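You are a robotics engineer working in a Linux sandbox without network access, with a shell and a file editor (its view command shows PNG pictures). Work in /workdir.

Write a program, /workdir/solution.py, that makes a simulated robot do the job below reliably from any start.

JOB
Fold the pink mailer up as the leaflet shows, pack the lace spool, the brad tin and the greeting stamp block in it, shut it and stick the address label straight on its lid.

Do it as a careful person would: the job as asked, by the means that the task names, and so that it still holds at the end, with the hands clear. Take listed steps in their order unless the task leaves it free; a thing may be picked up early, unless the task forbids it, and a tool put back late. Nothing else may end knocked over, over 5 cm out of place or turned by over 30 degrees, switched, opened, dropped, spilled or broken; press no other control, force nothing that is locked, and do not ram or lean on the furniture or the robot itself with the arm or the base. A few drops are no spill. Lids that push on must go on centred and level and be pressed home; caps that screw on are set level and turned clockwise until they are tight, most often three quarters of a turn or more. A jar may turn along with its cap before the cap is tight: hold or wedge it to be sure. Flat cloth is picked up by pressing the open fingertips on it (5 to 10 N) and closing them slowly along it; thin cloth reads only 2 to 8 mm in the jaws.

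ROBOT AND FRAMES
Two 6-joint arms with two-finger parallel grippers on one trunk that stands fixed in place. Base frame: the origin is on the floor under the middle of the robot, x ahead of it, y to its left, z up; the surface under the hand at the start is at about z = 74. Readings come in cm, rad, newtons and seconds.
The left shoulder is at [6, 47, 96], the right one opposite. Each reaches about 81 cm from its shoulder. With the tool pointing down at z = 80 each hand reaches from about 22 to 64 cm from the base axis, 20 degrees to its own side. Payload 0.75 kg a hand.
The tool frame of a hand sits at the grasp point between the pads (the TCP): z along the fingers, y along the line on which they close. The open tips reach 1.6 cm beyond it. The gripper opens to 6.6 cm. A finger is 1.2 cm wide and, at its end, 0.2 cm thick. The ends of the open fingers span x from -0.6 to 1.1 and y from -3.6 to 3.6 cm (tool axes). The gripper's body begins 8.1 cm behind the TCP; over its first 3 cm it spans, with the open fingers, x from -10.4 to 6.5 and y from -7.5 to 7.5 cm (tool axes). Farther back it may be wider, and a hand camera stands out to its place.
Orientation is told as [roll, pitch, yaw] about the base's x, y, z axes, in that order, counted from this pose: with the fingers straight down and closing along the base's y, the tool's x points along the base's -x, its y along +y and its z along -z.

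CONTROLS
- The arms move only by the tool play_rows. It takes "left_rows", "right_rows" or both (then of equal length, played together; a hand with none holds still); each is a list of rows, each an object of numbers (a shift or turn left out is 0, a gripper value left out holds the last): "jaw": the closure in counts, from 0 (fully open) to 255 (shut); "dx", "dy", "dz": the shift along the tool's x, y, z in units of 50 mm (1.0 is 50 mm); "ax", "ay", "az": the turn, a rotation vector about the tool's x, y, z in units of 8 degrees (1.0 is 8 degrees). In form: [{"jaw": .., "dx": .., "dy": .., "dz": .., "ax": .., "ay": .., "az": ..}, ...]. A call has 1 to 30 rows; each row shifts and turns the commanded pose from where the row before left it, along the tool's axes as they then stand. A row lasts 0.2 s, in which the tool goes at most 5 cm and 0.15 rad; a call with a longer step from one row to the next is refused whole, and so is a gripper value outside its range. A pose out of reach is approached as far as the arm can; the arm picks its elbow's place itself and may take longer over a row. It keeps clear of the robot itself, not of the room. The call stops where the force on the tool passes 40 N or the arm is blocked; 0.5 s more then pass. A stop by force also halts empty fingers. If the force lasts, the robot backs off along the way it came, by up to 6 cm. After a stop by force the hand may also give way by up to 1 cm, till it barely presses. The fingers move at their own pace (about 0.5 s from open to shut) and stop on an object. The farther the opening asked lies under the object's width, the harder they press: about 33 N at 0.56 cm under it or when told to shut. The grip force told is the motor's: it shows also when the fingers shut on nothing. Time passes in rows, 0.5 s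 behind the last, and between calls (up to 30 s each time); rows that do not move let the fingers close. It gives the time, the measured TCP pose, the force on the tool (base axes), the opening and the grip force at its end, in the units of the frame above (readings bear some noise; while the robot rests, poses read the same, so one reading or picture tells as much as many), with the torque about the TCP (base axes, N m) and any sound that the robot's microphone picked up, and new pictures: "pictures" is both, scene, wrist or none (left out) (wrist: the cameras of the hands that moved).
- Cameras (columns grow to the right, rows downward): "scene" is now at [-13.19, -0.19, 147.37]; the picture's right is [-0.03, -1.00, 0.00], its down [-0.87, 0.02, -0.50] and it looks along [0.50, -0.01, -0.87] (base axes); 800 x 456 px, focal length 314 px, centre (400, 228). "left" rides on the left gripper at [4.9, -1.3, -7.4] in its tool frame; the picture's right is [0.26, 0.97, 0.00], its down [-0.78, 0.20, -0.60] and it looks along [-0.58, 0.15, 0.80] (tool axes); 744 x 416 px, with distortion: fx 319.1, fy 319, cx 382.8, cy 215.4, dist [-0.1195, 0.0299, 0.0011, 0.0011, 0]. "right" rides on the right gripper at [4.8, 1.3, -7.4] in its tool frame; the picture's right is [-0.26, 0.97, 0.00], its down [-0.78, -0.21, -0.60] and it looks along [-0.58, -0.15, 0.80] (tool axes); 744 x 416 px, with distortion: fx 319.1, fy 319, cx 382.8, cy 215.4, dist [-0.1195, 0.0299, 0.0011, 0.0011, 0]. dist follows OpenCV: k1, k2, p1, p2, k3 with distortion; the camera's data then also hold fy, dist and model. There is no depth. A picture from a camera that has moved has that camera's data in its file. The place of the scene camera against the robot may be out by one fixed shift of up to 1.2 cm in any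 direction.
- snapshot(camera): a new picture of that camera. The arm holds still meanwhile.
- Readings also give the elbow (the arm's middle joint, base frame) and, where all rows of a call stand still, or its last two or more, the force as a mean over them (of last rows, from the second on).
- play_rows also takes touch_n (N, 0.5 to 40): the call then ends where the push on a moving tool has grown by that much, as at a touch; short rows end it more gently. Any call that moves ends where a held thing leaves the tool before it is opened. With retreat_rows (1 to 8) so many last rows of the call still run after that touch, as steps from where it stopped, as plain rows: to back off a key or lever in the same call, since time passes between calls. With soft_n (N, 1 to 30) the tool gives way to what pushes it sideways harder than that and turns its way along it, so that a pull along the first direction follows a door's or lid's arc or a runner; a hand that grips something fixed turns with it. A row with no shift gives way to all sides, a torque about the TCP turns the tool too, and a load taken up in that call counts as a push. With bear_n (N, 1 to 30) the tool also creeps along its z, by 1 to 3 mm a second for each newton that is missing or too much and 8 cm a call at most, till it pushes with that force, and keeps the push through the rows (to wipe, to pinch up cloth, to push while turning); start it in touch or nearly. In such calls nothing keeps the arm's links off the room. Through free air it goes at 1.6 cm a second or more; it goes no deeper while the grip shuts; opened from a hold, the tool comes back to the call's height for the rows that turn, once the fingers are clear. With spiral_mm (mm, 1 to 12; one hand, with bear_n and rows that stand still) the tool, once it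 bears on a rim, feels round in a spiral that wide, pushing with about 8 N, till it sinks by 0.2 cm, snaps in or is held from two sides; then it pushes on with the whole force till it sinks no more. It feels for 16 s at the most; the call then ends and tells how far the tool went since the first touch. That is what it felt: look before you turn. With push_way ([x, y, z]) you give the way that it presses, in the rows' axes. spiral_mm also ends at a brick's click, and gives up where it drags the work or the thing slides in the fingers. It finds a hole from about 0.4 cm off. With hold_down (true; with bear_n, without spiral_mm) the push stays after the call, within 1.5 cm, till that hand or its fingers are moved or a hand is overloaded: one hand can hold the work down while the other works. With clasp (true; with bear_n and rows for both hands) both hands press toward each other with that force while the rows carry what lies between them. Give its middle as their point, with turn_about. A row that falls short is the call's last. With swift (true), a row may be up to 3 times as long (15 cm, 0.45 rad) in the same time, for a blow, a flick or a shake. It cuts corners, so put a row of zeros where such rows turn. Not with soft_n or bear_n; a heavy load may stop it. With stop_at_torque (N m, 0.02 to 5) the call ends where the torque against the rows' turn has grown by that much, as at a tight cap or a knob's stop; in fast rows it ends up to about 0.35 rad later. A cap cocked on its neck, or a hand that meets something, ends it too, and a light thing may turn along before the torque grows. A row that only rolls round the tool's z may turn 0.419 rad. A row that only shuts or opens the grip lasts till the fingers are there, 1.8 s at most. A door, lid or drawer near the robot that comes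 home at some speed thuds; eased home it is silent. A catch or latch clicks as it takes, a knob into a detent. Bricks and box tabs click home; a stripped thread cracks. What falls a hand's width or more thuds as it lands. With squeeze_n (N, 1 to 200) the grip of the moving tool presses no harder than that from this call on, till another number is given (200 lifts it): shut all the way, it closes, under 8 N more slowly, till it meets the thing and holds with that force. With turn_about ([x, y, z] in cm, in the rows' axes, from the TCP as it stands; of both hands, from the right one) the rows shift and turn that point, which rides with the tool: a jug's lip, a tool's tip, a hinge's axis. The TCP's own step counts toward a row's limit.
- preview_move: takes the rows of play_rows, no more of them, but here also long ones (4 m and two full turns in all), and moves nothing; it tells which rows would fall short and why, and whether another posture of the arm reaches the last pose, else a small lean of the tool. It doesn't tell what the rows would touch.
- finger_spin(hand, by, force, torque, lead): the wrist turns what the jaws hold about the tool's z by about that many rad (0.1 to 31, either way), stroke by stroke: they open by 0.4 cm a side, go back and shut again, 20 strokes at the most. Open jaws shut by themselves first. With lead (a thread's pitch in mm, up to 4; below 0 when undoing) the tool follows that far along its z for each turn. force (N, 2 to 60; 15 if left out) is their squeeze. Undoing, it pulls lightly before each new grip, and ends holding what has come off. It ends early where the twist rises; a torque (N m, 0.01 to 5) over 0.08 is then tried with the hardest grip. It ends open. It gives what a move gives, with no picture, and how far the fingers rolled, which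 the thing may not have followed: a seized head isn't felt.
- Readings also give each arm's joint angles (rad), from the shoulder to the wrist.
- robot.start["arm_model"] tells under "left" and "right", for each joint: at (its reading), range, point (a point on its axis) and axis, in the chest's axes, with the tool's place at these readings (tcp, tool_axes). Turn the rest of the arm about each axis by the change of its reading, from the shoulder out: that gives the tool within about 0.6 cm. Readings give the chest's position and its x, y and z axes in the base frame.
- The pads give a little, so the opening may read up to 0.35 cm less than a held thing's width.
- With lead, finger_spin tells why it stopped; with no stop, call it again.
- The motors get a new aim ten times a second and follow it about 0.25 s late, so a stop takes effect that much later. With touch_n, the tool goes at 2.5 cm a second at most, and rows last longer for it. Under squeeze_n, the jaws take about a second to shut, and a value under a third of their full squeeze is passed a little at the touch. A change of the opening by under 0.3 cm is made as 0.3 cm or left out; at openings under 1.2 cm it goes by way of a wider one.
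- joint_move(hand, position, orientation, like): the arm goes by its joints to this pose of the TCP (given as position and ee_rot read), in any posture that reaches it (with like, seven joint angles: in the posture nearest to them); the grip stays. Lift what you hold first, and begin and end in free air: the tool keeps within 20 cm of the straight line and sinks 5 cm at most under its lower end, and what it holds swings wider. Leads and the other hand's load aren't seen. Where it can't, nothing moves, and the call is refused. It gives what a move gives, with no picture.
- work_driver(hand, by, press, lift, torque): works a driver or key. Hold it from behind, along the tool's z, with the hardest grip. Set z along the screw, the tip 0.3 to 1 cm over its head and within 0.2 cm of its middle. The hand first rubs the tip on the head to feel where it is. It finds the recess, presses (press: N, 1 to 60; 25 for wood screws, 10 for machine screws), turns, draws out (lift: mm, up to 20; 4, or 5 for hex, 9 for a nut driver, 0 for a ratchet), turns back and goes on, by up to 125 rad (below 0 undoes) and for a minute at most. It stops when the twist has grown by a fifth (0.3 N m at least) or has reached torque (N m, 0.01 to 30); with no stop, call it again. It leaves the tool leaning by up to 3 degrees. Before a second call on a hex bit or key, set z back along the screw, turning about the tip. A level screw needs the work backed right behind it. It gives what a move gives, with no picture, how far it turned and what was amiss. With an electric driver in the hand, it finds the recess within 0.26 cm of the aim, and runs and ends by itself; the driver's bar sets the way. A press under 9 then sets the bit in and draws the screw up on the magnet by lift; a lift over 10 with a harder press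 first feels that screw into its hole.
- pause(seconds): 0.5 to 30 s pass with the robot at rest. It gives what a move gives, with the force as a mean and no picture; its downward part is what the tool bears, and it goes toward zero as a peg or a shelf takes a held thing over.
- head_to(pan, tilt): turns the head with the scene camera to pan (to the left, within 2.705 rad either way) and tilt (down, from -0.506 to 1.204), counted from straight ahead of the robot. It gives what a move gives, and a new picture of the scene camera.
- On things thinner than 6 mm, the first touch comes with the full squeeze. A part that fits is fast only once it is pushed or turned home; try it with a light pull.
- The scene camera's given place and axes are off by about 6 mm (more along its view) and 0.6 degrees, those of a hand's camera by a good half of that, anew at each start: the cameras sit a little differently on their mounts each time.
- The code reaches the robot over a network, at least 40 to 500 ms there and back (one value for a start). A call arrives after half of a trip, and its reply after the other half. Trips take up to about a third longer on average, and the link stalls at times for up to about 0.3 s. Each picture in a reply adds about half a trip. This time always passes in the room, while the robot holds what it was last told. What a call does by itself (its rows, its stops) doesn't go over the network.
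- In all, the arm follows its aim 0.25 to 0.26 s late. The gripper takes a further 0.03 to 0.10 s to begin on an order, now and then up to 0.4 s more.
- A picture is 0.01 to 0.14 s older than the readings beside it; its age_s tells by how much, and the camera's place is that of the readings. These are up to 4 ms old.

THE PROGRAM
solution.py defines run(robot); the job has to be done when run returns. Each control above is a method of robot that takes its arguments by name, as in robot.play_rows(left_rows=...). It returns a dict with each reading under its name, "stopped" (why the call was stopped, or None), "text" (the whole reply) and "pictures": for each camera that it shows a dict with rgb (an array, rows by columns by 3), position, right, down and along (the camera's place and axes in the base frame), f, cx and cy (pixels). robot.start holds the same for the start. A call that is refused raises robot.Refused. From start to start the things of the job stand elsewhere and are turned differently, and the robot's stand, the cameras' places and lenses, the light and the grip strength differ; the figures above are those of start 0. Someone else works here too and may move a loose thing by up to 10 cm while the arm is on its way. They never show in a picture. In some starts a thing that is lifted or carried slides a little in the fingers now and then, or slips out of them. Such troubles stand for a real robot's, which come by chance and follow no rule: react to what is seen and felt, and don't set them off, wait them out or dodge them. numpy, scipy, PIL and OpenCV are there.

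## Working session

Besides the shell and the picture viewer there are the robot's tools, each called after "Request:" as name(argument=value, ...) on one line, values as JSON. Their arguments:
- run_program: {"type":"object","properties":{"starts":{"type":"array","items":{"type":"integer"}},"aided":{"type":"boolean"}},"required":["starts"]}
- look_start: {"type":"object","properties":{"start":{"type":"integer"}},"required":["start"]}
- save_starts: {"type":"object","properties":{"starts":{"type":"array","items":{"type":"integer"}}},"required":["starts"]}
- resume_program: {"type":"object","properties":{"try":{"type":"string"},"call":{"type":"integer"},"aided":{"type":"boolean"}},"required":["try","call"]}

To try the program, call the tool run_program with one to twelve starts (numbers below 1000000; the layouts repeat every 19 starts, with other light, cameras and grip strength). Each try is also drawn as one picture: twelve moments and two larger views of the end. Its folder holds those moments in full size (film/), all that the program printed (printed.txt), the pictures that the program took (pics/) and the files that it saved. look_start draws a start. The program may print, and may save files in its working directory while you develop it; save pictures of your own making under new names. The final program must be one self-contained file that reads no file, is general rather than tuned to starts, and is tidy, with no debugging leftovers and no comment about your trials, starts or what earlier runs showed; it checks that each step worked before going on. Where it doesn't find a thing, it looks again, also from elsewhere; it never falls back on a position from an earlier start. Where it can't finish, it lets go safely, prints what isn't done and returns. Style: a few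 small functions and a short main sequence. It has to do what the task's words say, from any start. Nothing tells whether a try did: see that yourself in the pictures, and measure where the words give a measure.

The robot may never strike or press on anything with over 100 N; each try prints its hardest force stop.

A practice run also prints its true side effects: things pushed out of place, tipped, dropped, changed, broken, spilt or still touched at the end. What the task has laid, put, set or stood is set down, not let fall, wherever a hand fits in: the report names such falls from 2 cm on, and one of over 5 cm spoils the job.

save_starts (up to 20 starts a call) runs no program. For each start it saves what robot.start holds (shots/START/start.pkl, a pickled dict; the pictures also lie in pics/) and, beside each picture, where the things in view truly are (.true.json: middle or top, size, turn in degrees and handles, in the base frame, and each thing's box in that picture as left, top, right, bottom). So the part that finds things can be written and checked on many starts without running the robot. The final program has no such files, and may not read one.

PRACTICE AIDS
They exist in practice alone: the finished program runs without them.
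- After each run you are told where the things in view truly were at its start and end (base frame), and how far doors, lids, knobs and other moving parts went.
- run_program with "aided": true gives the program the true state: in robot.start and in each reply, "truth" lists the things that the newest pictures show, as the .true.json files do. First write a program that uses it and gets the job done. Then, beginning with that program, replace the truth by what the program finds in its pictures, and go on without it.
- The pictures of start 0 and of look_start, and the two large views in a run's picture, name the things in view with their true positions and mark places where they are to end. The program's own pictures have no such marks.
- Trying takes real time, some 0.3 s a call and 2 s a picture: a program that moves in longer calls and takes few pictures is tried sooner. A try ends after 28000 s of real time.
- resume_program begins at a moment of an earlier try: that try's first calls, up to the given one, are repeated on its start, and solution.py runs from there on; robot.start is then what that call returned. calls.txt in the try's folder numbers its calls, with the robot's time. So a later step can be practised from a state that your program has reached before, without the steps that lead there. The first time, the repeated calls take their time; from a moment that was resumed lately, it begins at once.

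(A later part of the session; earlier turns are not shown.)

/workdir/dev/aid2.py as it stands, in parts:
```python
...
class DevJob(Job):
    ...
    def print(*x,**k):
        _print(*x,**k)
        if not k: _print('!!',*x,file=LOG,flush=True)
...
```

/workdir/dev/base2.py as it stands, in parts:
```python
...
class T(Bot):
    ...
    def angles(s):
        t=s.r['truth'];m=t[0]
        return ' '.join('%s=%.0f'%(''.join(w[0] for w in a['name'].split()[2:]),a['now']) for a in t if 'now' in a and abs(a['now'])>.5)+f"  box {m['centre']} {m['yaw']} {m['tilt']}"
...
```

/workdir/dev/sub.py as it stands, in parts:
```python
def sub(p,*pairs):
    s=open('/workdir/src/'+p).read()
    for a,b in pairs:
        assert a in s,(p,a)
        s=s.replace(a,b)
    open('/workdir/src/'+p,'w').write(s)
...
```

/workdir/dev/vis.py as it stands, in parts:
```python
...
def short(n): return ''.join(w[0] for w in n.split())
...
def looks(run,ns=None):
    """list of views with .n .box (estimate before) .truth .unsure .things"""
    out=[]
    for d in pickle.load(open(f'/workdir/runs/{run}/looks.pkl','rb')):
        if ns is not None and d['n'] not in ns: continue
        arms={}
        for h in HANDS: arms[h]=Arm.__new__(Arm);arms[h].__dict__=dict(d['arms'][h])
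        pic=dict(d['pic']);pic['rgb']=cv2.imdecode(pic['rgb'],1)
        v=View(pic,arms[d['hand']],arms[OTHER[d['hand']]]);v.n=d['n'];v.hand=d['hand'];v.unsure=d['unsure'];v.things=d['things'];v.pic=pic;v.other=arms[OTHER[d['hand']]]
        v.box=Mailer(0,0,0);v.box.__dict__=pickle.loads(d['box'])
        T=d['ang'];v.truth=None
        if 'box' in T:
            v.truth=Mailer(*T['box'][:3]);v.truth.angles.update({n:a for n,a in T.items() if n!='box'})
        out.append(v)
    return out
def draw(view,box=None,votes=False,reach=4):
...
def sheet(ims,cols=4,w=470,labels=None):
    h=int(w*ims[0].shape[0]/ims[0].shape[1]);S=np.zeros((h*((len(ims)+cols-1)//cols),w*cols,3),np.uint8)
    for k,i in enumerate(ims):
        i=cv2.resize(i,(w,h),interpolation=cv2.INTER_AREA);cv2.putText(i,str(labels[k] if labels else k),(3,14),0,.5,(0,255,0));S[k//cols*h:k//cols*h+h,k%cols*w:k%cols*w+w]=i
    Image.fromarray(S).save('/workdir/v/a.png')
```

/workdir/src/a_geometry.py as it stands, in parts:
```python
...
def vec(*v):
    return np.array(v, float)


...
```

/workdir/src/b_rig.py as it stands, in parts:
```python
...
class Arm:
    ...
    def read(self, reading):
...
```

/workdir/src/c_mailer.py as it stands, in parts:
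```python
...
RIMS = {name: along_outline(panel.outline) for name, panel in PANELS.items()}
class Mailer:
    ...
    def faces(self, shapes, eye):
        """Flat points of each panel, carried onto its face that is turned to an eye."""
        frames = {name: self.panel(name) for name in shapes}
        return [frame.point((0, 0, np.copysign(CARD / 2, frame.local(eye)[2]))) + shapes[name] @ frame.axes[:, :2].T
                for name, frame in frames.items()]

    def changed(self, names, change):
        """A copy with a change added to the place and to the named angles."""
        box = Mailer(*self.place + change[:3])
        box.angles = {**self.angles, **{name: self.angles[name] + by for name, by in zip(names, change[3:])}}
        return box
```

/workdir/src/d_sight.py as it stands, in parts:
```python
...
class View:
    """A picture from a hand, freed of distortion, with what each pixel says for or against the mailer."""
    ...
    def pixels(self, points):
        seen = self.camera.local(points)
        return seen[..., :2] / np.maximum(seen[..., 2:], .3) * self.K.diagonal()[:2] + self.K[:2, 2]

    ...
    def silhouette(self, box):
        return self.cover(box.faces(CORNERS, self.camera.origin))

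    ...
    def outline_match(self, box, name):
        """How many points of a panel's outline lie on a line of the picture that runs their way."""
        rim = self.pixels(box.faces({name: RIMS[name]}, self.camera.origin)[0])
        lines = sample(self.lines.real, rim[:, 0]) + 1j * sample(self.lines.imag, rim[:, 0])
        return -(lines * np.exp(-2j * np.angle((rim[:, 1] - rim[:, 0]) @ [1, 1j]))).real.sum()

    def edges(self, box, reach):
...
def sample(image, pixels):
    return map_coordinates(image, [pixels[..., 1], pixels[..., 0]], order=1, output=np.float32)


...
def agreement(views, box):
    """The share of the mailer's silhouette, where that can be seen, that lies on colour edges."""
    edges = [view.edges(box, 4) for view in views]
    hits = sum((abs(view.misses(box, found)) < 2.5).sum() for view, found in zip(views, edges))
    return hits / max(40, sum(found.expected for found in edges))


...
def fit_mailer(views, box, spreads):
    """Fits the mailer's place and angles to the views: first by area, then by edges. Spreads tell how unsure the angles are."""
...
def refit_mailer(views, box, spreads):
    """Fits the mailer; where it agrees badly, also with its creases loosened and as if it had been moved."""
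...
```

View /workdir/v/a.png

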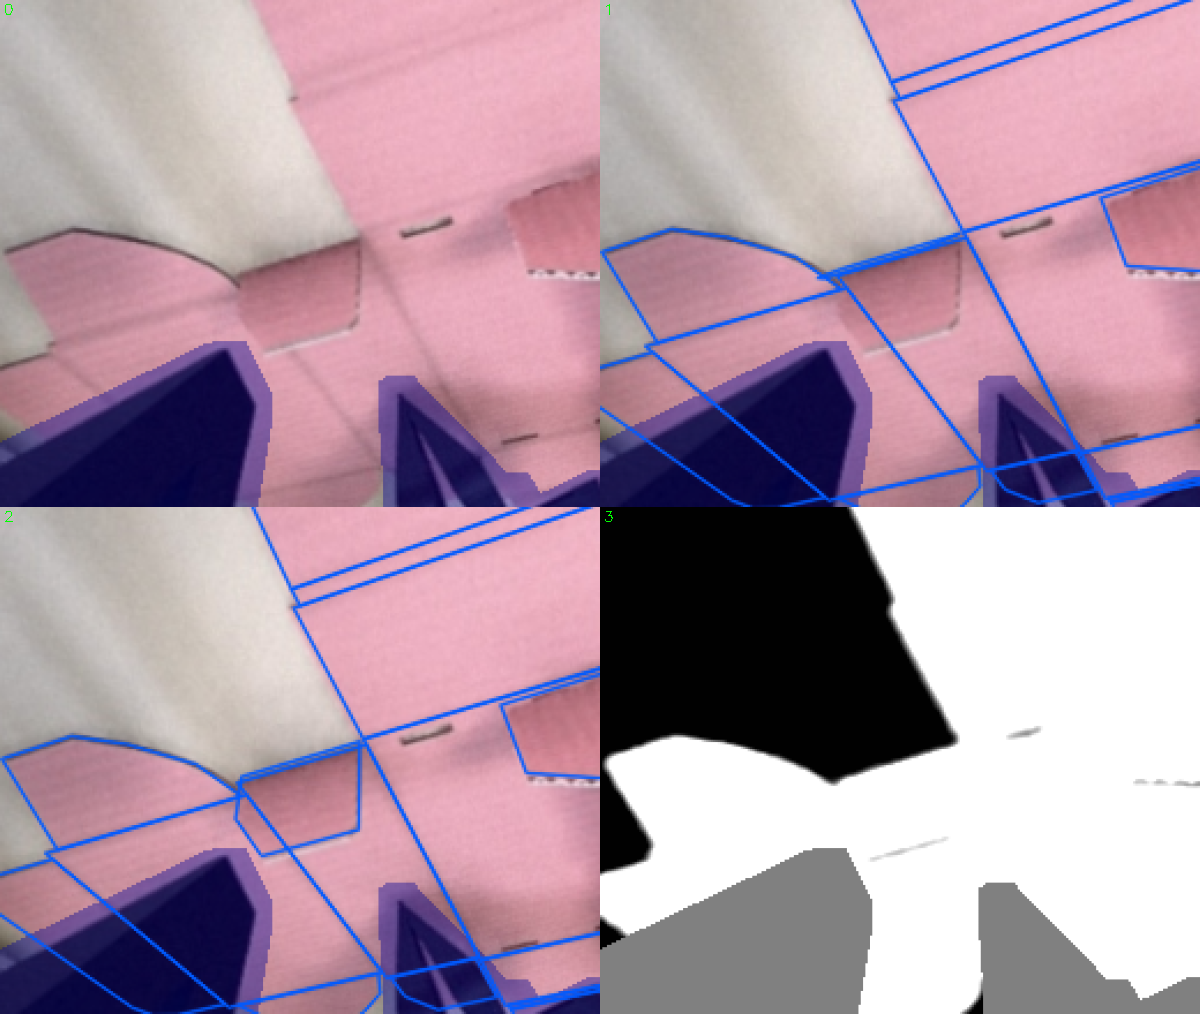

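```bash
cd /workdir && ls -la runs/*/looks.pkl | awk '{print $5,$9}' | tail -60; ls dev
```

```text
14307564 runs/075_start0/looks.pkl
349955 runs/076_start0/looks.pkl
1540248 runs/077_start0/looks.pkl
4295550 runs/078_start0/looks.pkl
6677828 runs/079_start1/looks.pkl
11019385 runs/079_start2/looks.pkl
7700516 runs/079_start3/looks.pkl
8267180 runs/079_start4/looks.pkl
12763729 runs/080_start1/looks.pkl
9571557 runs/080_start3/looks.pkl
22828954 runs/080_start4/looks.pkl
20498083 runs/080_start5/looks.pkl
15457407 runs/081_start18/looks.pkl
10104311 runs/081_start3/looks.pkl
9290249 runs/081_start4/looks.pkl
12203808 runs/081_start9/looks.pkl
10939803 runs/083_start22/looks.pkl
11828269 runs/083_start23/looks.pkl
15552562 runs/083_start37/looks.pkl
12698015 runs/084_start25/looks.pkl
12963767 runs/084_start26/looks.pkl
14404011 runs/084_start27/looks.pkl
12329643 runs/084_start29/looks.pkl
12742631 runs/084_start30/looks.pkl
5745078 runs/084_start31/looks.pkl
13542520 runs/084_start32/looks.pkl
13478825 runs/084_start33/looks.pkl
15036971 runs/084_start34/looks.pkl
11655105 runs/084_start35/looks.pkl
14577989 runs/084_start36/looks.pkl
12327244 runs/084_start47/looks.pkl
562214 runs/085_start34/looks.pkl
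782025 runs/086_start34/looks.pkl
778754 runs/087_start34/looks.pkl
562873 runs/088_start34/looks.pkl
559690 runs/089_start34/looks.pkl
674639 runs/090_start34/looks.pkl
781970 runs/091_start34/looks.pkl
5700066 runs/092_start33/looks.pkl
6566345 runs/094_start63/looks.pkl
4642886 runs/094_start69/looks.pkl
aid.py
aid2.py
all.py
b.sh
base0.py
base1.py
base2.py
c.sh
cal.py
cam.py
dry.py
e10.py
e11.py
e2.py
e3.py
e4.py
e5.py
e6.py
e7.py
e8.py
e9.py
final_093.py
fit0.py
kin.py
loc.py
mk.sh
mk2.sh
mk3.sh
off.py
old_shovel.py
rec.py
s.sh
sheet.py
sim.py
sub.py
t1.py
t10.py
t2.py
t3.py
t4.py
t5.py
t6.py
t7.py
t8.py
t9.py
top.py
vis.py
```

```bash
cd /workdir && cat dev/sub.py && cat > /tmp/e2.py <<'E'
import sys,os
os.environ['OMP_NUM_THREADS']='1'
exec(open('dev/vis.py').read())
cv2.setNumThreads(1)
old=View.outline_match
def make(sig):
    def f(self, box, name):
        rim = self.pixels(box.faces({name: RIMS[name]}, self.camera.origin)[0])
        lines = sample(self.lines.real, rim[:, 0]) + 1j * sample(self.lines.imag, rim[:, 0])
        crowd = np.exp(-((rim[:, None, 0] - rim[:, 0]) ** 2).sum(2) / sig ** 2).sum(1)
        return -(lines * np.exp(-2j * np.angle((rim[:, 1] - rim[:, 0]) @ [1, 1j])) / crowd).real.sum()
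    return f
variants={'old':old,'s3':make(3),'s4':make(4)}
res=[]
for run in sys.argv[2:]:
    vs=looks(run)
    groups=[]
    for v in vs:
        if v.truth is None or not any(s>5 for s in v.unsure.values()): continue
        if groups and groups[-1][-1].n==v.n-1 and groups[-1][-1].hand!=v.hand: groups[-1].append(v)
        else: groups.append([v])
    for g in groups:
        v=g[0]
        sp={n:s for n,s in v.unsure.items() if s}
        row={}
        for k,f in variants.items():
            View.outline_match=f
            b=fit_mailer(g,v.box,sp)
            row[k]={n:b.angles[n] for n in sp if sp[n]>5}
        for n in row['old']:
            res.append((run,v.n,len(g),n,v.truth.angles[n],{k:row[k][n] for k in row}))
    pickle.dump(res,open(f'/tmp/e2_{sys.argv[1]}.pkl','wb'))
E
(timeout 560 python3 /tmp/e2.py a 094_start63 084_start25 084_start26 084_start27 084_start29 084_start30 084_start32 083_start22 > /tmp/e2a.txt 2>&1 &
timeout 560 python3 /tmp/e2.py b 094_start69 084_start33 084_start34 084_start35 084_start36 084_start47 083_start23 083_start37 > /tmp/e2b.txt 2>&1 ; wait); cat /tmp/e2a.txt /tmp/e2b.txt
cat > /tmp/e3.py <<'E'
import pickle,collections,numpy as np
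res=sum((pickle.load(open(f'/tmp/e2_{k}.pkl','rb')) for k in 'ab'),[])
print(len(res),len({r[0] for r in res}))
by=collections.defaultdict(list)
for r in res: by[r[3]].append(r)
for n,rs in by.items():
    print(n.ljust(18),len(rs),{k:(round(float(np.sqrt(np.mean([(r[5][k]-r[4])**2 for r in rs]))),1),round(max(abs(r[5][k]-r[4]) for r in rs))) for k in rs[0][5]})
for r in res:
    if max(abs(a-r[4]) for a in r[5].values())>8: print(r[:4],round(r[4]),{k:round(a) for k,a in r[5].items()})
E
python3 /tmp/e3.py
```

```text
def sub(p,*pairs):
    s=open('/workdir/src/'+p).read()
    for a,b in pairs:
        assert a in s,(p,a)
        s=s.replace(a,b)
    open('/workdir/src/'+p,'w').write(s)
def cut(p,a,b,new):
    s=open('/workdir/src/'+p).read();i=s.index(a);j=s.index(b,i) if b else len(s)
    open('/workdir/src/'+p,'w').write(s[:i]+new+s[j:])
179 9
front wall         41 {'old': (1.2, 3), 's3': (1.2, 3), 's4': (1.2, 3)}
right front ear    18 {'old': (2.2, 4), 's3': (2.1, 4), 's4': (2.2, 5)}
left front ear     16 {'old': (3.2, 5), 's3': (3.4, 6), 's4': (3.6, 7)}
right back ear     21 {'old': (17.5, 42), 's3': (2.8, 4), 's4': (2.8, 4)}
left back ear      14 {'old': (2.8, 5), 's3': (3.1, 5), 's4': (3.1, 5)}
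back wall          14 {'old': (0.4, 1), 's3': (0.5, 1), 's4': (0.5, 1)}
left outer wall    7 {'old': (45.2, 46), 's3': (45.2, 46), 's4': (45.2, 46)}
right outer wall   7 {'old': (17.5, 46), 's3': (17.5, 46), 's4': (17.5, 46)}
tuck flap          14 {'old': (12.2, 28), 's3': (11.5, 33), 's4': (12.2, 33)}
right lid wing     7 {'old': (5.0, 11), 's3': (5.0, 11), 's4': (5.0, 11)}
left lid wing      7 {'old': (2.3, 3), 's3': (2.3, 3), 's4': (2.3, 3)}
lid                13 {'old': (31.5, 70), 's3': (38.1, 74), 's4': (32.1, 70)}
('094_start63', 135, 1, 'right back ear') 90 {'old': 54, 's3': 94, 's4': 94}
('094_start63', 153, 1, 'right back ear') 95 {'old': 54, 's3': 98, 's4': 98}
('094_start63', 171, 1, 'right back ear') 96 {'old': 55, 's3': 100, 's4': 100}
('094_start63', 189, 1, 'right back ear') 96 {'old': 55, 's3': 100, 's4': 100}
('084_start25', 222, 1, 'left outer wall') 90 {'old': 44, 's3': 44, 's4': 44}
('084_start25', 362, 2, 'right lid wing') 103 {'old': 114, 's3': 114, 's4': 114}
('084_start25', 401, 2, 'tuck flap') 88 {'old': 60, 's3': 56, 's4': 56}
('084_start25', 401, 2, 'lid') 91 {'old': 98, 's3': 113, 's4': 113}
('084_start25', 457, 2, 'lid') 92 {'old': 129, 's3': 129, 's4': 129}
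('084_start26', 225, 1, 'left outer wall') 90 {'old': 45, 's3': 45, 's4': 45}
('084_start26', 422, 2, 'tuck flap') 88 {'old': 78, 's3': 83, 's4': 83}
('084_start26', 467, 2, 'lid') 92 {'old': 134, 's3': 134, 's4': 134}
('084_start27', 222, 1, 'left outer wall') 90 {'old': 45, 's3': 45, 's4': 45}
('084_start27', 263, 1, 'right outer wall') 90 {'old': 44, 's3': 44, 's4': 44}
('084_start27', 410, 2, 'tuck flap') 88 {'old': 78, 's3': 81, 's4': 81}
('084_start27', 410, 2, 'lid') 91 {'old': 162, 's3': 162, 's4': 162}
('084_start27', 455, 2, 'lid') 92 {'old': 129, 's3': 129, 's4': 129}
('084_start29', 225, 1, 'left outer wall') 89 {'old': 46, 's3': 46, 's4': 46}
('084_start29', 423, 2, 'tuck flap') 88 {'old': 73, 's3': 76, 's4': 76}
('084_start29', 479, 2, 'lid') 92 {'old': 132, 's3': 132, 's4': 132}
('084_start30', 210, 1, 'left outer wall') 90 {'old': 45, 's3': 45, 's4': 45}
('084_start30', 397, 2, 'tuck flap') 88 {'old': 68, 's3': 78, 's4': 67}
('084_start30', 397, 2, 'lid') 91 {'old': 91, 's3': 166, 's4': 93}
('084_start32', 223, 1, 'left outer wall') 90 {'old': 44, 's3': 44, 's4': 44}
('084_start32', 413, 2, 'tuck flap') 88 {'old': 76, 's3': 76, 's4': 83}
('084_start32', 413, 2, 'lid') 91 {'old': 88, 's3': 88, 's4': 82}
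('084_start32', 458, 2, 'lid') 92 {'old': 131, 's3': 131, 's4': 131}
('083_start22', 213, 1, 'left outer wall') 90 {'old': 45, 's3': 45, 's4': 45}
('083_start22', 405, 2, 'tuck flap') 88 {'old': 74, 's3': 74, 's4': 74}bash: 18641 Killed                     timeout 560 python3 /tmp/e2.py b 094_start69 084_start33 084_start34 084_start35 084_start36 084_start47 083_start23 083_start37 > /tmp/e2b.txt 2>&1
```

```bash
cd /workdir && cat src/e_shut.py && free -g | head -2
```

```text
# ---------------------------------------------------------------- shutting

def twist_tuck(job, hand):
    """Pinches the tuck flap from the side and twists it over."""
    def at(angle, gap=0, u=5.6):
        return job.box.panel('tuck flap', hand, {'tuck flap': angle}).aim((u, TUCK_Y + 3, 0), (-1, 0, 0), (0, 1, 0), gap)
    first = job.box.angles['tuck flap']
    job.travel(hand, at(first, 4, 13))
    job.rig.move(hand, at(first, 4))
    job.rig.grip(hand, 0)
    job.rig.move(hand, *map(at, np.linspace(first, 110, 12)))
    job.rig.wait(3)
    job.rig.move(hand, *map(at, range(100, 54, -15)))
    let_go(job, hand, 3, rise=9)


def pinch_wing(job, hand):
    """Rolls a wing of the upright lid over with the front finger and pinches it flat; it springs back to just over square."""
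    side, lid, name = job.box.frame(hand), job.box.panel('lid', hand), hand + ' lid wing'
    first = job.box.angles[name]

    def at(angle, push=0., out=0.):
        flap = job.box.panel(name, hand, {name: angle})
        tip = flap.point((WING_X + 4.1, 16.6, -.2 - out))
        gap = np.clip(lid.local(tip)[2] + max(0, 120 - angle) / 10, 0, OPEN)
        toward = flap.axes[:, 2] - lid.axes[:, 2] * min(0, cos(angle))
        return pushing(hand, side.aim(side.local(tip), down(x=-58), (1, 0, 0), gap, finger=(0, -1, 0)), push * toward)
    job.travel(hand, at(first, out=1.8))
    job.rig.move(hand, *(at(angle, 5) for angle in np.linspace(first + 10, 165, 16)), step=.6)
    job.rig.move(hand, at(180)._replace(gap=0))
    job.rig.wait(10)
    job.rig.move(hand, *map(at, range(165, 89, -15)), at(90, out=1.5))


def hold_front(job, hand):
    """Takes the box by its front wall and presses it on the table."""
    def at(gap):
        return job.box.frame(hand).aim((3.9, -HALF_DEPTH, 4.5), down(x=-40), (1, 0, 0), gap)
    job.approach(hand, at(3))
    job.rig.grip(hand, 0)
    job.rig.move(hand, pushing(hand, at(0), vec(0, 0, -12)), step=.3)


def lower_lid(job, hand):
    """Wedges the corner between lid and tuck flap between the fingers and leads it down till the flap is inside the box."""
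    side = job.box.frame(hand)

    def astride(lid, tuck, deeper, reach=4.15):
        lean = max(lid, 22) - 31
        front, back = 180 - tuck - lid + lean, lid - lean
        gap = reach * (sin(front) + max(0, cos(front)) * np.tan(np.radians(back))) + .3 + max(0, 108 - tuck) / 12
        tip = side.local(job.box.panel('tuck flap', hand, {'lid': lid, 'tuck flap': tuck}).point((1, TUCK_Y + reach, -.15)))
        return drawn_back(side.aim(tip, down(x=lid / 3.5 - 30, y=lean), (1, 0, 0), min(OPEN, gap), (0, -1, 0)), -deeper)
    first = min(job.box.angles['lid'], 50), job.box.angles['tuck flap'], 0
    wedged = max(first[0], 17), 116, .5
    job.approach(hand, shifted(astride(*first), z=1.5))
    job.rig.move(hand, *(astride(*state) for state in np.linspace(first, wedged, 9)), step=.6)
    job.rig.move(hand, *(astride(*state) for state in np.linspace(wedged, (64, 116, 1.1), 17)), step=.5)


def press_lid(job, hand):
    """Rights the hand about the finger on the lid and presses the lid home with it."""
    side, first = job.box.frame(hand), job.rig.arms[hand].gap

    def at(angle, force):
        tip = side.local(job.box.panel('lid', hand, {'lid': angle}).point((1, TUCK_Y - 4.5, -.15)))
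        lean = down(x=-10, y=np.interp(angle, (68, 78), (30, 0)))
        gap = np.interp(angle, (70, 80), (first, OPEN))
        return pushing(hand, side.aim(tip, lean, (1, 0, 0), gap, (0, 1, 0)), vec(0, 0, -force))
    job.rig.move(hand, *(at(angle, 7) for angle in range(70, 91, 2)), at(90, 18), step=.4)
    job.rig.wait(5)
    job.rig.move(hand, at(90, 0), shifted(at(90, 0), z=4), step=.5)
               total        used        free      shared  buff/cache   available
Mem:               3           0           3           0           0           3
```

```bash
cd /workdir && cat > /tmp/e4.py <<'E'
import sys,os
exec(open('dev/vis.py').read())
old=View.outline_match
def new(self, box, name):
    rim = self.pixels(box.faces({name: RIMS[name]}, self.camera.origin)[0])
    lines = sample(self.lines.real, rim[:, 0]) + 1j * sample(self.lines.imag, rim[:, 0])
    crowd = np.exp(-((rim[:, None, 0] - rim[:, 0]) ** 2).sum(2) / 9).sum(1)
    return -(lines * np.exp(-2j * np.angle((rim[:, 1] - rim[:, 0]) @ [1, 1j])) / crowd).real.sum()
ims=[]
for run,n in (('084_start32',413),('084_start30',397),('084_start25',401),('084_start27',410)):
    g=looks(run,{n,n+1});v=g[0]
    print(run,[x.hand for x in g],{short(k):(round(v.box.angles[k]),round(v.truth.angles[k]),s) for k,s in v.unsure.items() if s})
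    sp={k:s for k,s in v.unsure.items() if s}
    b=fit_mailer(g,v.box,sp)
    print({short(k):round(a) for k,a in b.angles.items() if k in sp})
    b.angles['tuck flap']=88
    rows=[]
    for a in range(70,130,4):
        t=b.changed(['lid'],vec(0,0,0,a-b.angles['lid']))
        rows.append((a,sum(float(x.votes[x.silhouette(t)>0].sum()) for x in g),30*sum(old(x,t,'lid') for x in g),30*sum(new(x,t,'lid') for x in g)))
    R=np.array(rows);R[:,1]-=R[:,1].max();print(R.T.round())
    ims+=[draw(x,b,reach=0) for x in g]
sheet(ims[:4],cols=2,w=640)
E
python3 /tmp/e4.py
```

```text
084_start32 ['left', 'right'] {'bw': (89, 91, 3), 'tf': (75, 88, 15), 'rlw': (112, 103, 3), 'llw': (103, 103, 3), 'l': (80, 91, 30)}
{'bw': 89, 'l': 88, 'tf': 76, 'llw': 103, 'rlw': 112}
[[   70.    74.    78.    82.    86.    90.    94.    98.   102.   106.   110.   114.   118.   122.   126.]
 [-2596. -1717.  -986.  -518.   -32.   -17.   -17.   -17.   -13.   -20.     0.     0.   -20.   -67.  -149.]
 [ 2415.  2541.  2797.  3130.  3674.  4027.  4508.  3586.  2360.  1823.  1676.  1565.  1458.  1421.  1369.]
 [ 1287.  1345.  1524.  1788.  2276.  2528.  2757.  2230.  1446.  1070.   944.   854.   771.   740.   704.]]
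084_start30 ['left', 'right'] {'bw': (90, 91, 3), 'tf': (75, 88, 15), 'rlw': (101, 103, 3), 'llw': (106, 103, 3), 'l': (80, 91, 30)}
{'bw': 90, 'l': 91, 'tf': 68, 'llw': 106, 'rlw': 101}
[[   70.    74.    78.    82.    86.    90.    94.    98.   102.   106.   110.   114.   118.   122.   126.]
 [-2357. -1650. -1096.  -638.  -148.   -86.   -48.   -28.     0.     0.     0.     0.    -2.   -58.  -134.]
 [ 1414.  1565.  1776.  1886.  2395.  2821.  3378.  2657.  2151.  1842.  1841.  1604.  1422.  1362.  1300.]
 [  716.   809.   946.  1018.  1442.  1840.  2161.  1716.  1448.  1177.  1130.   948.   804.   746.   695.]]
084_start25 ['left', 'right'] {'bw': (89, 91, 3), 'tf': (75, 88, 15), 'rlw': (116, 103, 3), 'llw': (106, 103, 3), 'l': (80, 91, 30)}
{'bw': 88, 'l': 98, 'tf': 60, 'llw': 106, 'rlw': 116}
[[   70.    74.    78.    82.    86.    90.    94.    98.   102.   106.   110.   114.   118.   122.   126.]
 [-2733. -2101. -1377.  -893.  -342.   -85.   -39.   -34.   -34.   -34.   -15.     0.   -15.   -55.  -108.]
 [ 1113.  1423.  1612.  2080.  2612.  3038.  3335.  2904.  2104.  1628.  1380.  1206.  1152.  1120.  1030.]
 [  682.   851.   982.  1294.  1638.  1933.  2069.  1846.  1342.  1009.   835.   715.   668.   638.   564.]]
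084_start27 ['left', 'right'] {'bw': (91, 91, 3), 'tf': (75, 88, 15), 'rlw': (105, 103, 3), 'llw': (106, 103, 3), 'l': (80, 91, 30)}
{'bw': 89, 'l': 162, 'tf': 78, 'llw': 106, 'rlw': 104}
[[   70.    74.    78.    82.    86.    90.    94.    98.   102.   106.   110.   114.   118.   122.   126.]
 [-2543. -1887. -1368.  -738.  -158.   -76.   -76.   -18.   -18.    -6.     0.     0.    -3.   -22.   -90.]
 [ 1680.  2177.  2501.  2475.  2875.  3251.  3750.  3139.  1882.  1616.  1454.  1301.  1245.  1207.  1153.]
 [  933.  1274.  1484.  1424.  1768.  2152.  2395.  1987.  1209.   993.   850.   711.   658.   624.   575.]]
```

View /workdir/v/a.png

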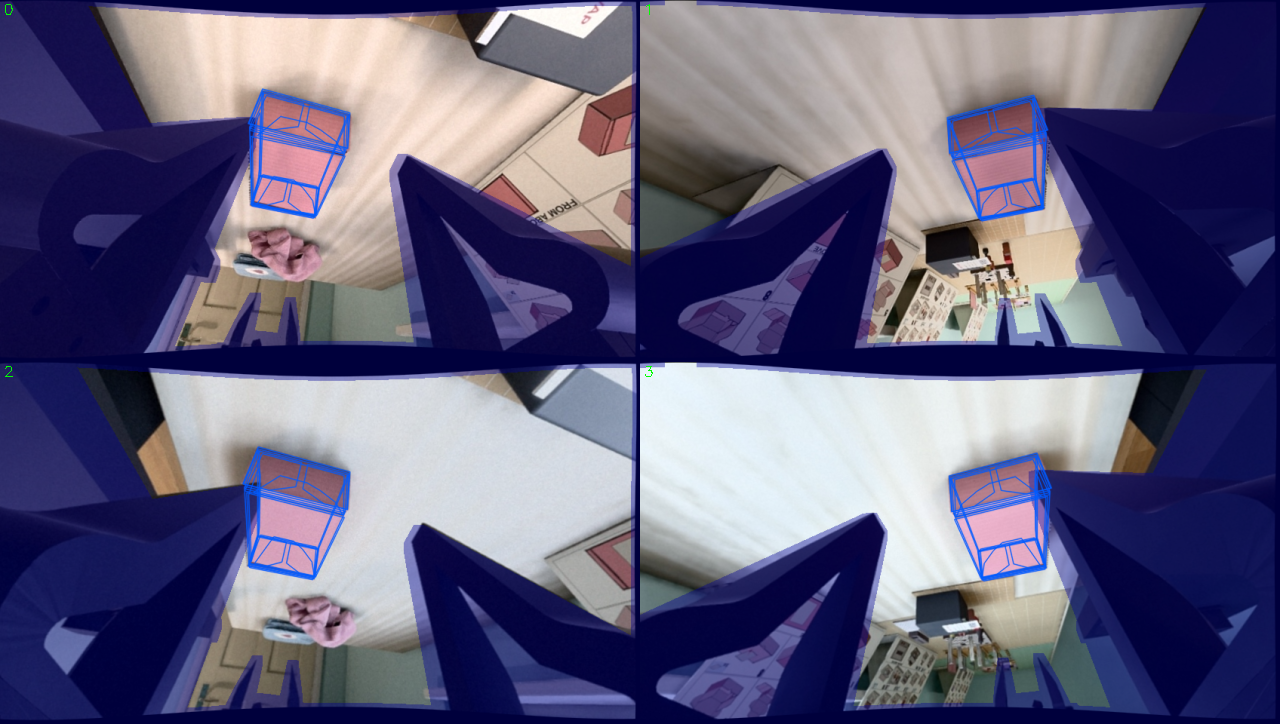

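```bash
cd /workdir && python3 - <<'E'
exec(open('dev/sub.py').read())
sub('d_sight.py',('''        """How many points of a panel's outline lie on a line of the picture that runs their way."""
''','''        """How many points of a panel's outline lie on a line of the picture that runs their way; those that fall together count once."""
'''),('''        return -(lines * np.exp(-2j * np.angle((rim[:, 1] - rim[:, 0]) @ [1, 1j]))).real.sum()
''','''        crowd = np.exp(-((rim[:, None, 0] - rim[:, 0]) ** 2).sum(2) / 9).sum(1)
        return -(lines * np.exp(-2j * np.angle((rim[:, 1] - rim[:, 0]) @ [1, 1j])) / crowd).real.sum()
'''))
E
cat > /tmp/e5.py <<'E'
import sys,os
exec(open('dev/vis.py').read())
cv2.setNumThreads(1)
for run in sys.argv[1:]:
    ns=[d['n'] for d in pickle.load(open(f'/workdir/runs/{run}/looks.pkl','rb')) if d['unsure'].get('lid',0)>5]
    groups=[]
    for v in looks(run,set(ns)):
        if v.truth is None: continue
        if groups and groups[-1][-1].n==v.n-1 and groups[-1][-1].hand!=v.hand: groups[-1].append(v)
        else: groups.append([v])
    for g in groups:
        v=g[0];sp={n:s for n,s in v.unsure.items() if s}
        out=[]
        for pri in (None,(88,90)):
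            b=v.box.changed((),vec(0,0,0))
            if pri and sp['lid']==30: b.angles['lid'],b.angles['tuck flap']=pri
            elif pri: continue
            f=refit_mailer(g,b,sp);out.append((round(f.angles['lid']),round(f.angles['tuck flap']),round(float(agreement(g,f)),2)))
        print(run,v.n,len(g),sp['lid'],'true',round(v.truth.angles['lid']),round(v.truth.angles['tuck flap']),out,flush=True)
E
(timeout 560 python3 /tmp/e5.py 084_start34 085_start34 086_start34 087_start34 088_start34 089_start34 090_start34 091_start34 084_start25 084_start26 084_start27 084_start29 > /tmp/e5a.txt 2>&1 &
timeout 560 python3 /tmp/e5.py 084_start30 084_start32 084_start33 084_start35 084_start36 084_start47 083_start22 083_start23 083_start37 081_start18 081_start9 080_start4 080_start5 > /tmp/e5b.txt 2>&1 ; wait); cat /tmp/e5a.txt /tmp/e5b.txt
```

```text
084_start34 450 2 30 true 64 50 [(56, 49, 0.86), (57, 48, 0.85)]
084_start34 463 2 30 true 65 47 [(57, 45, 0.91), (57, 45, 0.9)]
084_start34 476 2 30 true 66 46 [(58, 43, 0.92), (57, 44, 0.91)]
084_start34 489 2 30 true 65 44 [(57, 42, 0.86), (57, 42, 0.87)]
085_start34 471 2 30 true 52 43 [(54, 43, 0.91), (55, 41, 0.91)]
086_start34 465 2 30 true 91 88 [(92, 83, 0.96), (89, 74, 0.97)]
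087_start34 472 2 30 true 92 88 [(110, 54, 0.97), (88, 87, 0.97)]
088_start34 469 2 30 true 18 58 [(18, 58, 0.89), (18, 58, 0.88)]
089_start34 472 2 30 true 8 63 [(12, 60, 0.93), (12, 65, 0.92)]
090_start34 448 1 12 true 19 115 [(16, 115, 0.87)]
090_start34 472 2 30 true 35 66 [(32, 70, 0.87), (36, 70, 0.82)]
091_start34 479 2 30 true 91 88 [(87, 84, 0.97), (88, 82, 0.96)]
084_start25 401 2 30 true 91 88 [(113, 56, 0.92), (112, 57, 0.93)]
084_start25 457 2 8 true 92 88 [(129, 90, 0.86)]
084_start26 422 2 30 true 91 88 [(88, 83, 0.95), (89, 72, 0.96)]
084_start26 467 2 8 true 92 88 [(134, 90, 0.88)]
084_start27 410 2 30 true 91 88 [(162, 81, 0.72), (158, 81, 0.74)]
084_start27 455 2 8 true 92 88 [(129, 90, 0.91)]
084_start29 423 2 30 true 91 88 [(87, 76, 0.96), (87, 77, 0.96)]
084_start29 479 2 8 true 92 88 [(132, 90, 0.89)]
084_start30 397 2 30 true 91 88 [(92, 68, 0.95), (166, 78, 0.69)]
084_start30 442 2 8 true 92 88 [(97, 90, 0.94)]
084_start32 413 2 30 true 91 88 [(88, 76, 0.96), (73, 83, 0.72)]
084_start32 458 2 8 true 92 88 [(131, 90, 0.91)]
084_start33 417 2 30 true 91 88 [(90, 73, 0.96), (154, 83, 0.79)]
084_start33 462 2 8 true 92 88 [(130, 90, 0.92)]
084_start35 410 2 30 true 91 88 [(160, 81, 0.73), (166, 91, 0.71)]
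084_start35 455 2 8 true 92 88 [(132, 90, 0.91)]
084_start36 419 2 30 true 92 88 [(94, 67, 0.94), (174, 85, 0.67)]
084_start36 462 2 8 true 92 88 [(132, 90, 0.9)]
084_start47 395 2 30 true 91 88 [(117, 84, 0.96), (161, 83, 0.76)]
084_start47 440 2 8 true 92 88 [(129, 90, 0.92)]
083_start22 405 2 30 true 91 88 [(90, 74, 0.94), (164, 81, 0.72)]
083_start23 431 2 30 true 92 88 [(171, 77, 0.65), (174, 98, 0.61)]
083_start37 479 2 30 true 91 88 [(158, 86, 0.75), (87, 86, 0.96)]
081_start18 454 2 30 true 91 88 [(87, 71, 0.94), (88, 96, 0.93)]
080_start4 740 2 30 true 91 88 [(90, 71, 0.92), (89, 72, 0.93)]
080_start5 708 2 30 true 92 88 [(89, 71, 0.93), (93, 110, 0.9)]
```

```bash
cd /workdir && cat > /tmp/e6.py <<'E'
import sys,os
exec(open('dev/vis.py').read())
cv2.setNumThreads(1)
for run in sys.argv[1:]:
    ns=[d['n'] for d in pickle.load(open(f'/workdir/runs/{run}/looks.pkl','rb')) if d['unsure'].get('lid',0)>5]
    groups=[]
    for v in looks(run,set(ns)):
        if v.truth is None: continue
        if groups and groups[-1][-1].n==v.n-1 and groups[-1][-1].hand!=v.hand: groups[-1].append(v)
        else: groups.append([v])
    for g in groups:
        v=g[0]
        b=v.box.changed((),vec(0,0,0))
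        b.angles.update(dict.fromkeys(('lid','tuck flap','left lid wing','right lid wing'),90))
        f=fit_mailer(g,b,{'back wall':3})
        out=[]
        for a in (84,80,70):
            t=f.changed(['lid'],vec(0,0,0,a-90))
            m=[(x.silhouette(t)>0)&(x.silhouette(f)==0) for x in g]
            out.append(round(float(sum(x.votes[k].sum() for x,k in zip(g,m))/sum(k.sum() for k in m)),2))
        print(run,v.n,len(g),'true',round(v.truth.angles['lid']),round(v.truth.angles['tuck flap']),round(float(agreement(g,f)),2),out,(f.place-b.place).round(1),flush=True)
E
(timeout 560 python3 /tmp/e6.py 084_start34 085_start34 086_start34 087_start34 088_start34 089_start34 090_start34 091_start34 084_start25 084_start26 084_start27 084_start29 > /tmp/e5a.txt 2>&1 &
timeout 560 python3 /tmp/e6.py 084_start30 084_start32 084_start33 084_start35 084_start36 084_start47 083_start22 083_start23 083_start37 081_start18 081_start9 080_start4 080_start5 > /tmp/e5b.txt 2>&1 ; wait); cat /tmp/e5a.txt /tmp/e5b.txt
```

```text
084_start34 450 2 true 64 50 0.61 [0.27, 0.36, 0.45] [0.7 0.2 1.9]
084_start34 463 2 true 65 47 0.63 [0.59, 0.5, 0.48] [1.9 0.5 0.8]
084_start34 476 2 true 66 46 0.64 [1.0, 0.61, 0.62] [2.4 0.4 1.5]
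084_start34 489 2 true 65 44 0.62 [0.12, 0.29, 0.57] [2.3 0.4 1.5]
085_start34 471 2 true 52 43 0.19 [-0.75, -0.42, -0.06] [ 3.2  0.4 -2.8]
086_start34 465 2 true 91 88 0.96 [-0.69, -0.8, -0.76] [-1.8 -0.  -0.5]
087_start34 472 2 true 92 88 0.95 [-0.72, -0.85, -0.94] [ 0.5  0.1 -0.2]
088_start34 469 2 true 18 58 0.81 [-0.24, -0.26, -0.28] [-4.3  0.2 -1.3]
089_start34 472 2 true 8 63 0.79 [0.01, 0.02, -0.05] [-6.4  1.1  2.4]
090_start34 448 1 true 19 115 0.84 [-0.26, -0.28, -0.25] [0.1 0.1 0.1]
090_start34 472 2 true 35 66 0.15 [-0.89, -0.87, -0.68] [4.7 0.2 5.7]
091_start34 479 2 true 91 88 0.97 [-0.71, -0.75, -0.82] [-0.8 -0.5 -0.5]
084_start25 401 2 true 91 88 0.94 [-0.6, -0.69, -0.73] [ 0.4  0.  -3.2]
084_start25 457 2 true 92 88 0.91 [-0.58, -0.7, -0.74] [0.1 0.  0. ]
084_start26 422 2 true 91 88 0.93 [-0.5, -0.71, -0.82] [-1.5 -0.3 -0.6]
084_start26 467 2 true 92 88 0.96 [-0.62, -0.78, -0.8] [0.2 0.1 0.3]
084_start27 410 2 true 91 88 0.95 [-0.51, -0.71, -0.75] [-2.4  0.2 -0.3]
084_start27 455 2 true 92 88 0.96 [-0.54, -0.7, -0.76] [ 0.1 -0.1  0.5]
084_start29 423 2 true 91 88 0.95 [-0.36, -0.66, -0.81] [-2.3 -0.2 -1.2]
084_start29 479 2 true 92 88 0.96 [-0.44, -0.71, -0.83] [0.3 0.4 0.6]
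084_start30 397 2 true 91 88 0.96 [-0.59, -0.69, -0.79] [-2.7  0.3 -0.6]
084_start30 442 2 true 92 88 0.94 [-0.69, -0.73, -0.72] [0.3 0.1 0.9]
084_start32 413 2 true 91 88 0.92 [-0.51, -0.72, -0.83] [-1.8 -0.2 -0.2]
084_start32 458 2 true 92 88 0.93 [-0.56, -0.71, -0.79] [0.2 0.2 0.8]
084_start33 417 2 true 91 88 0.96 [-0.6, -0.77, -0.86] [-1.1 -0.2 -3.8]
084_start33 462 2 true 92 88 0.97 [-0.64, -0.8, -0.8] [0.2 0.1 0.5]
084_start35 410 2 true 91 88 0.93 [-0.6, -0.69, -0.69] [-1.8 -0.4 -2.9]
084_start35 455 2 true 92 88 0.96 [-0.67, -0.69, -0.68] [0.2 0.1 0.6]
084_start36 419 2 true 92 88 0.96 [-0.71, -0.81, -0.84] [-2.7 -0.6  0.3]
084_start36 462 2 true 92 88 0.96 [-0.67, -0.78, -0.83] [0.3 0.4 0.5]
084_start47 395 2 true 91 88 0.97 [-0.6, -0.75, -0.91] [-1.8  0.1 -0.7]
084_start47 440 2 true 92 88 0.97 [-0.68, -0.77, -0.91] [0.1 0.  0.2]
083_start22 405 2 true 91 88 0.95 [-0.66, -0.78, -0.82] [-2.6 -0.1 -0.3]
083_start23 431 2 true 92 88 0.93 [-0.41, -0.57, -0.64] [-2.4 -0.2 -2.4]
083_start37 479 2 true 91 88 0.97 [-0.33, -0.52, -0.58] [-2.  -0.1 -1.2]
081_start18 454 2 true 91 88 0.92 [-0.19, -0.35, -0.48] [-2.2 -0.6 -2.9]
080_start4 740 2 true 91 88 0.94 [-0.42, -0.56, -0.62] [-2.1 -0.2 -1.3]
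080_start5 708 2 true 92 88 0.91 [-0.47, -0.65, -0.78] [-2.6 -0.3 -0.5]
```

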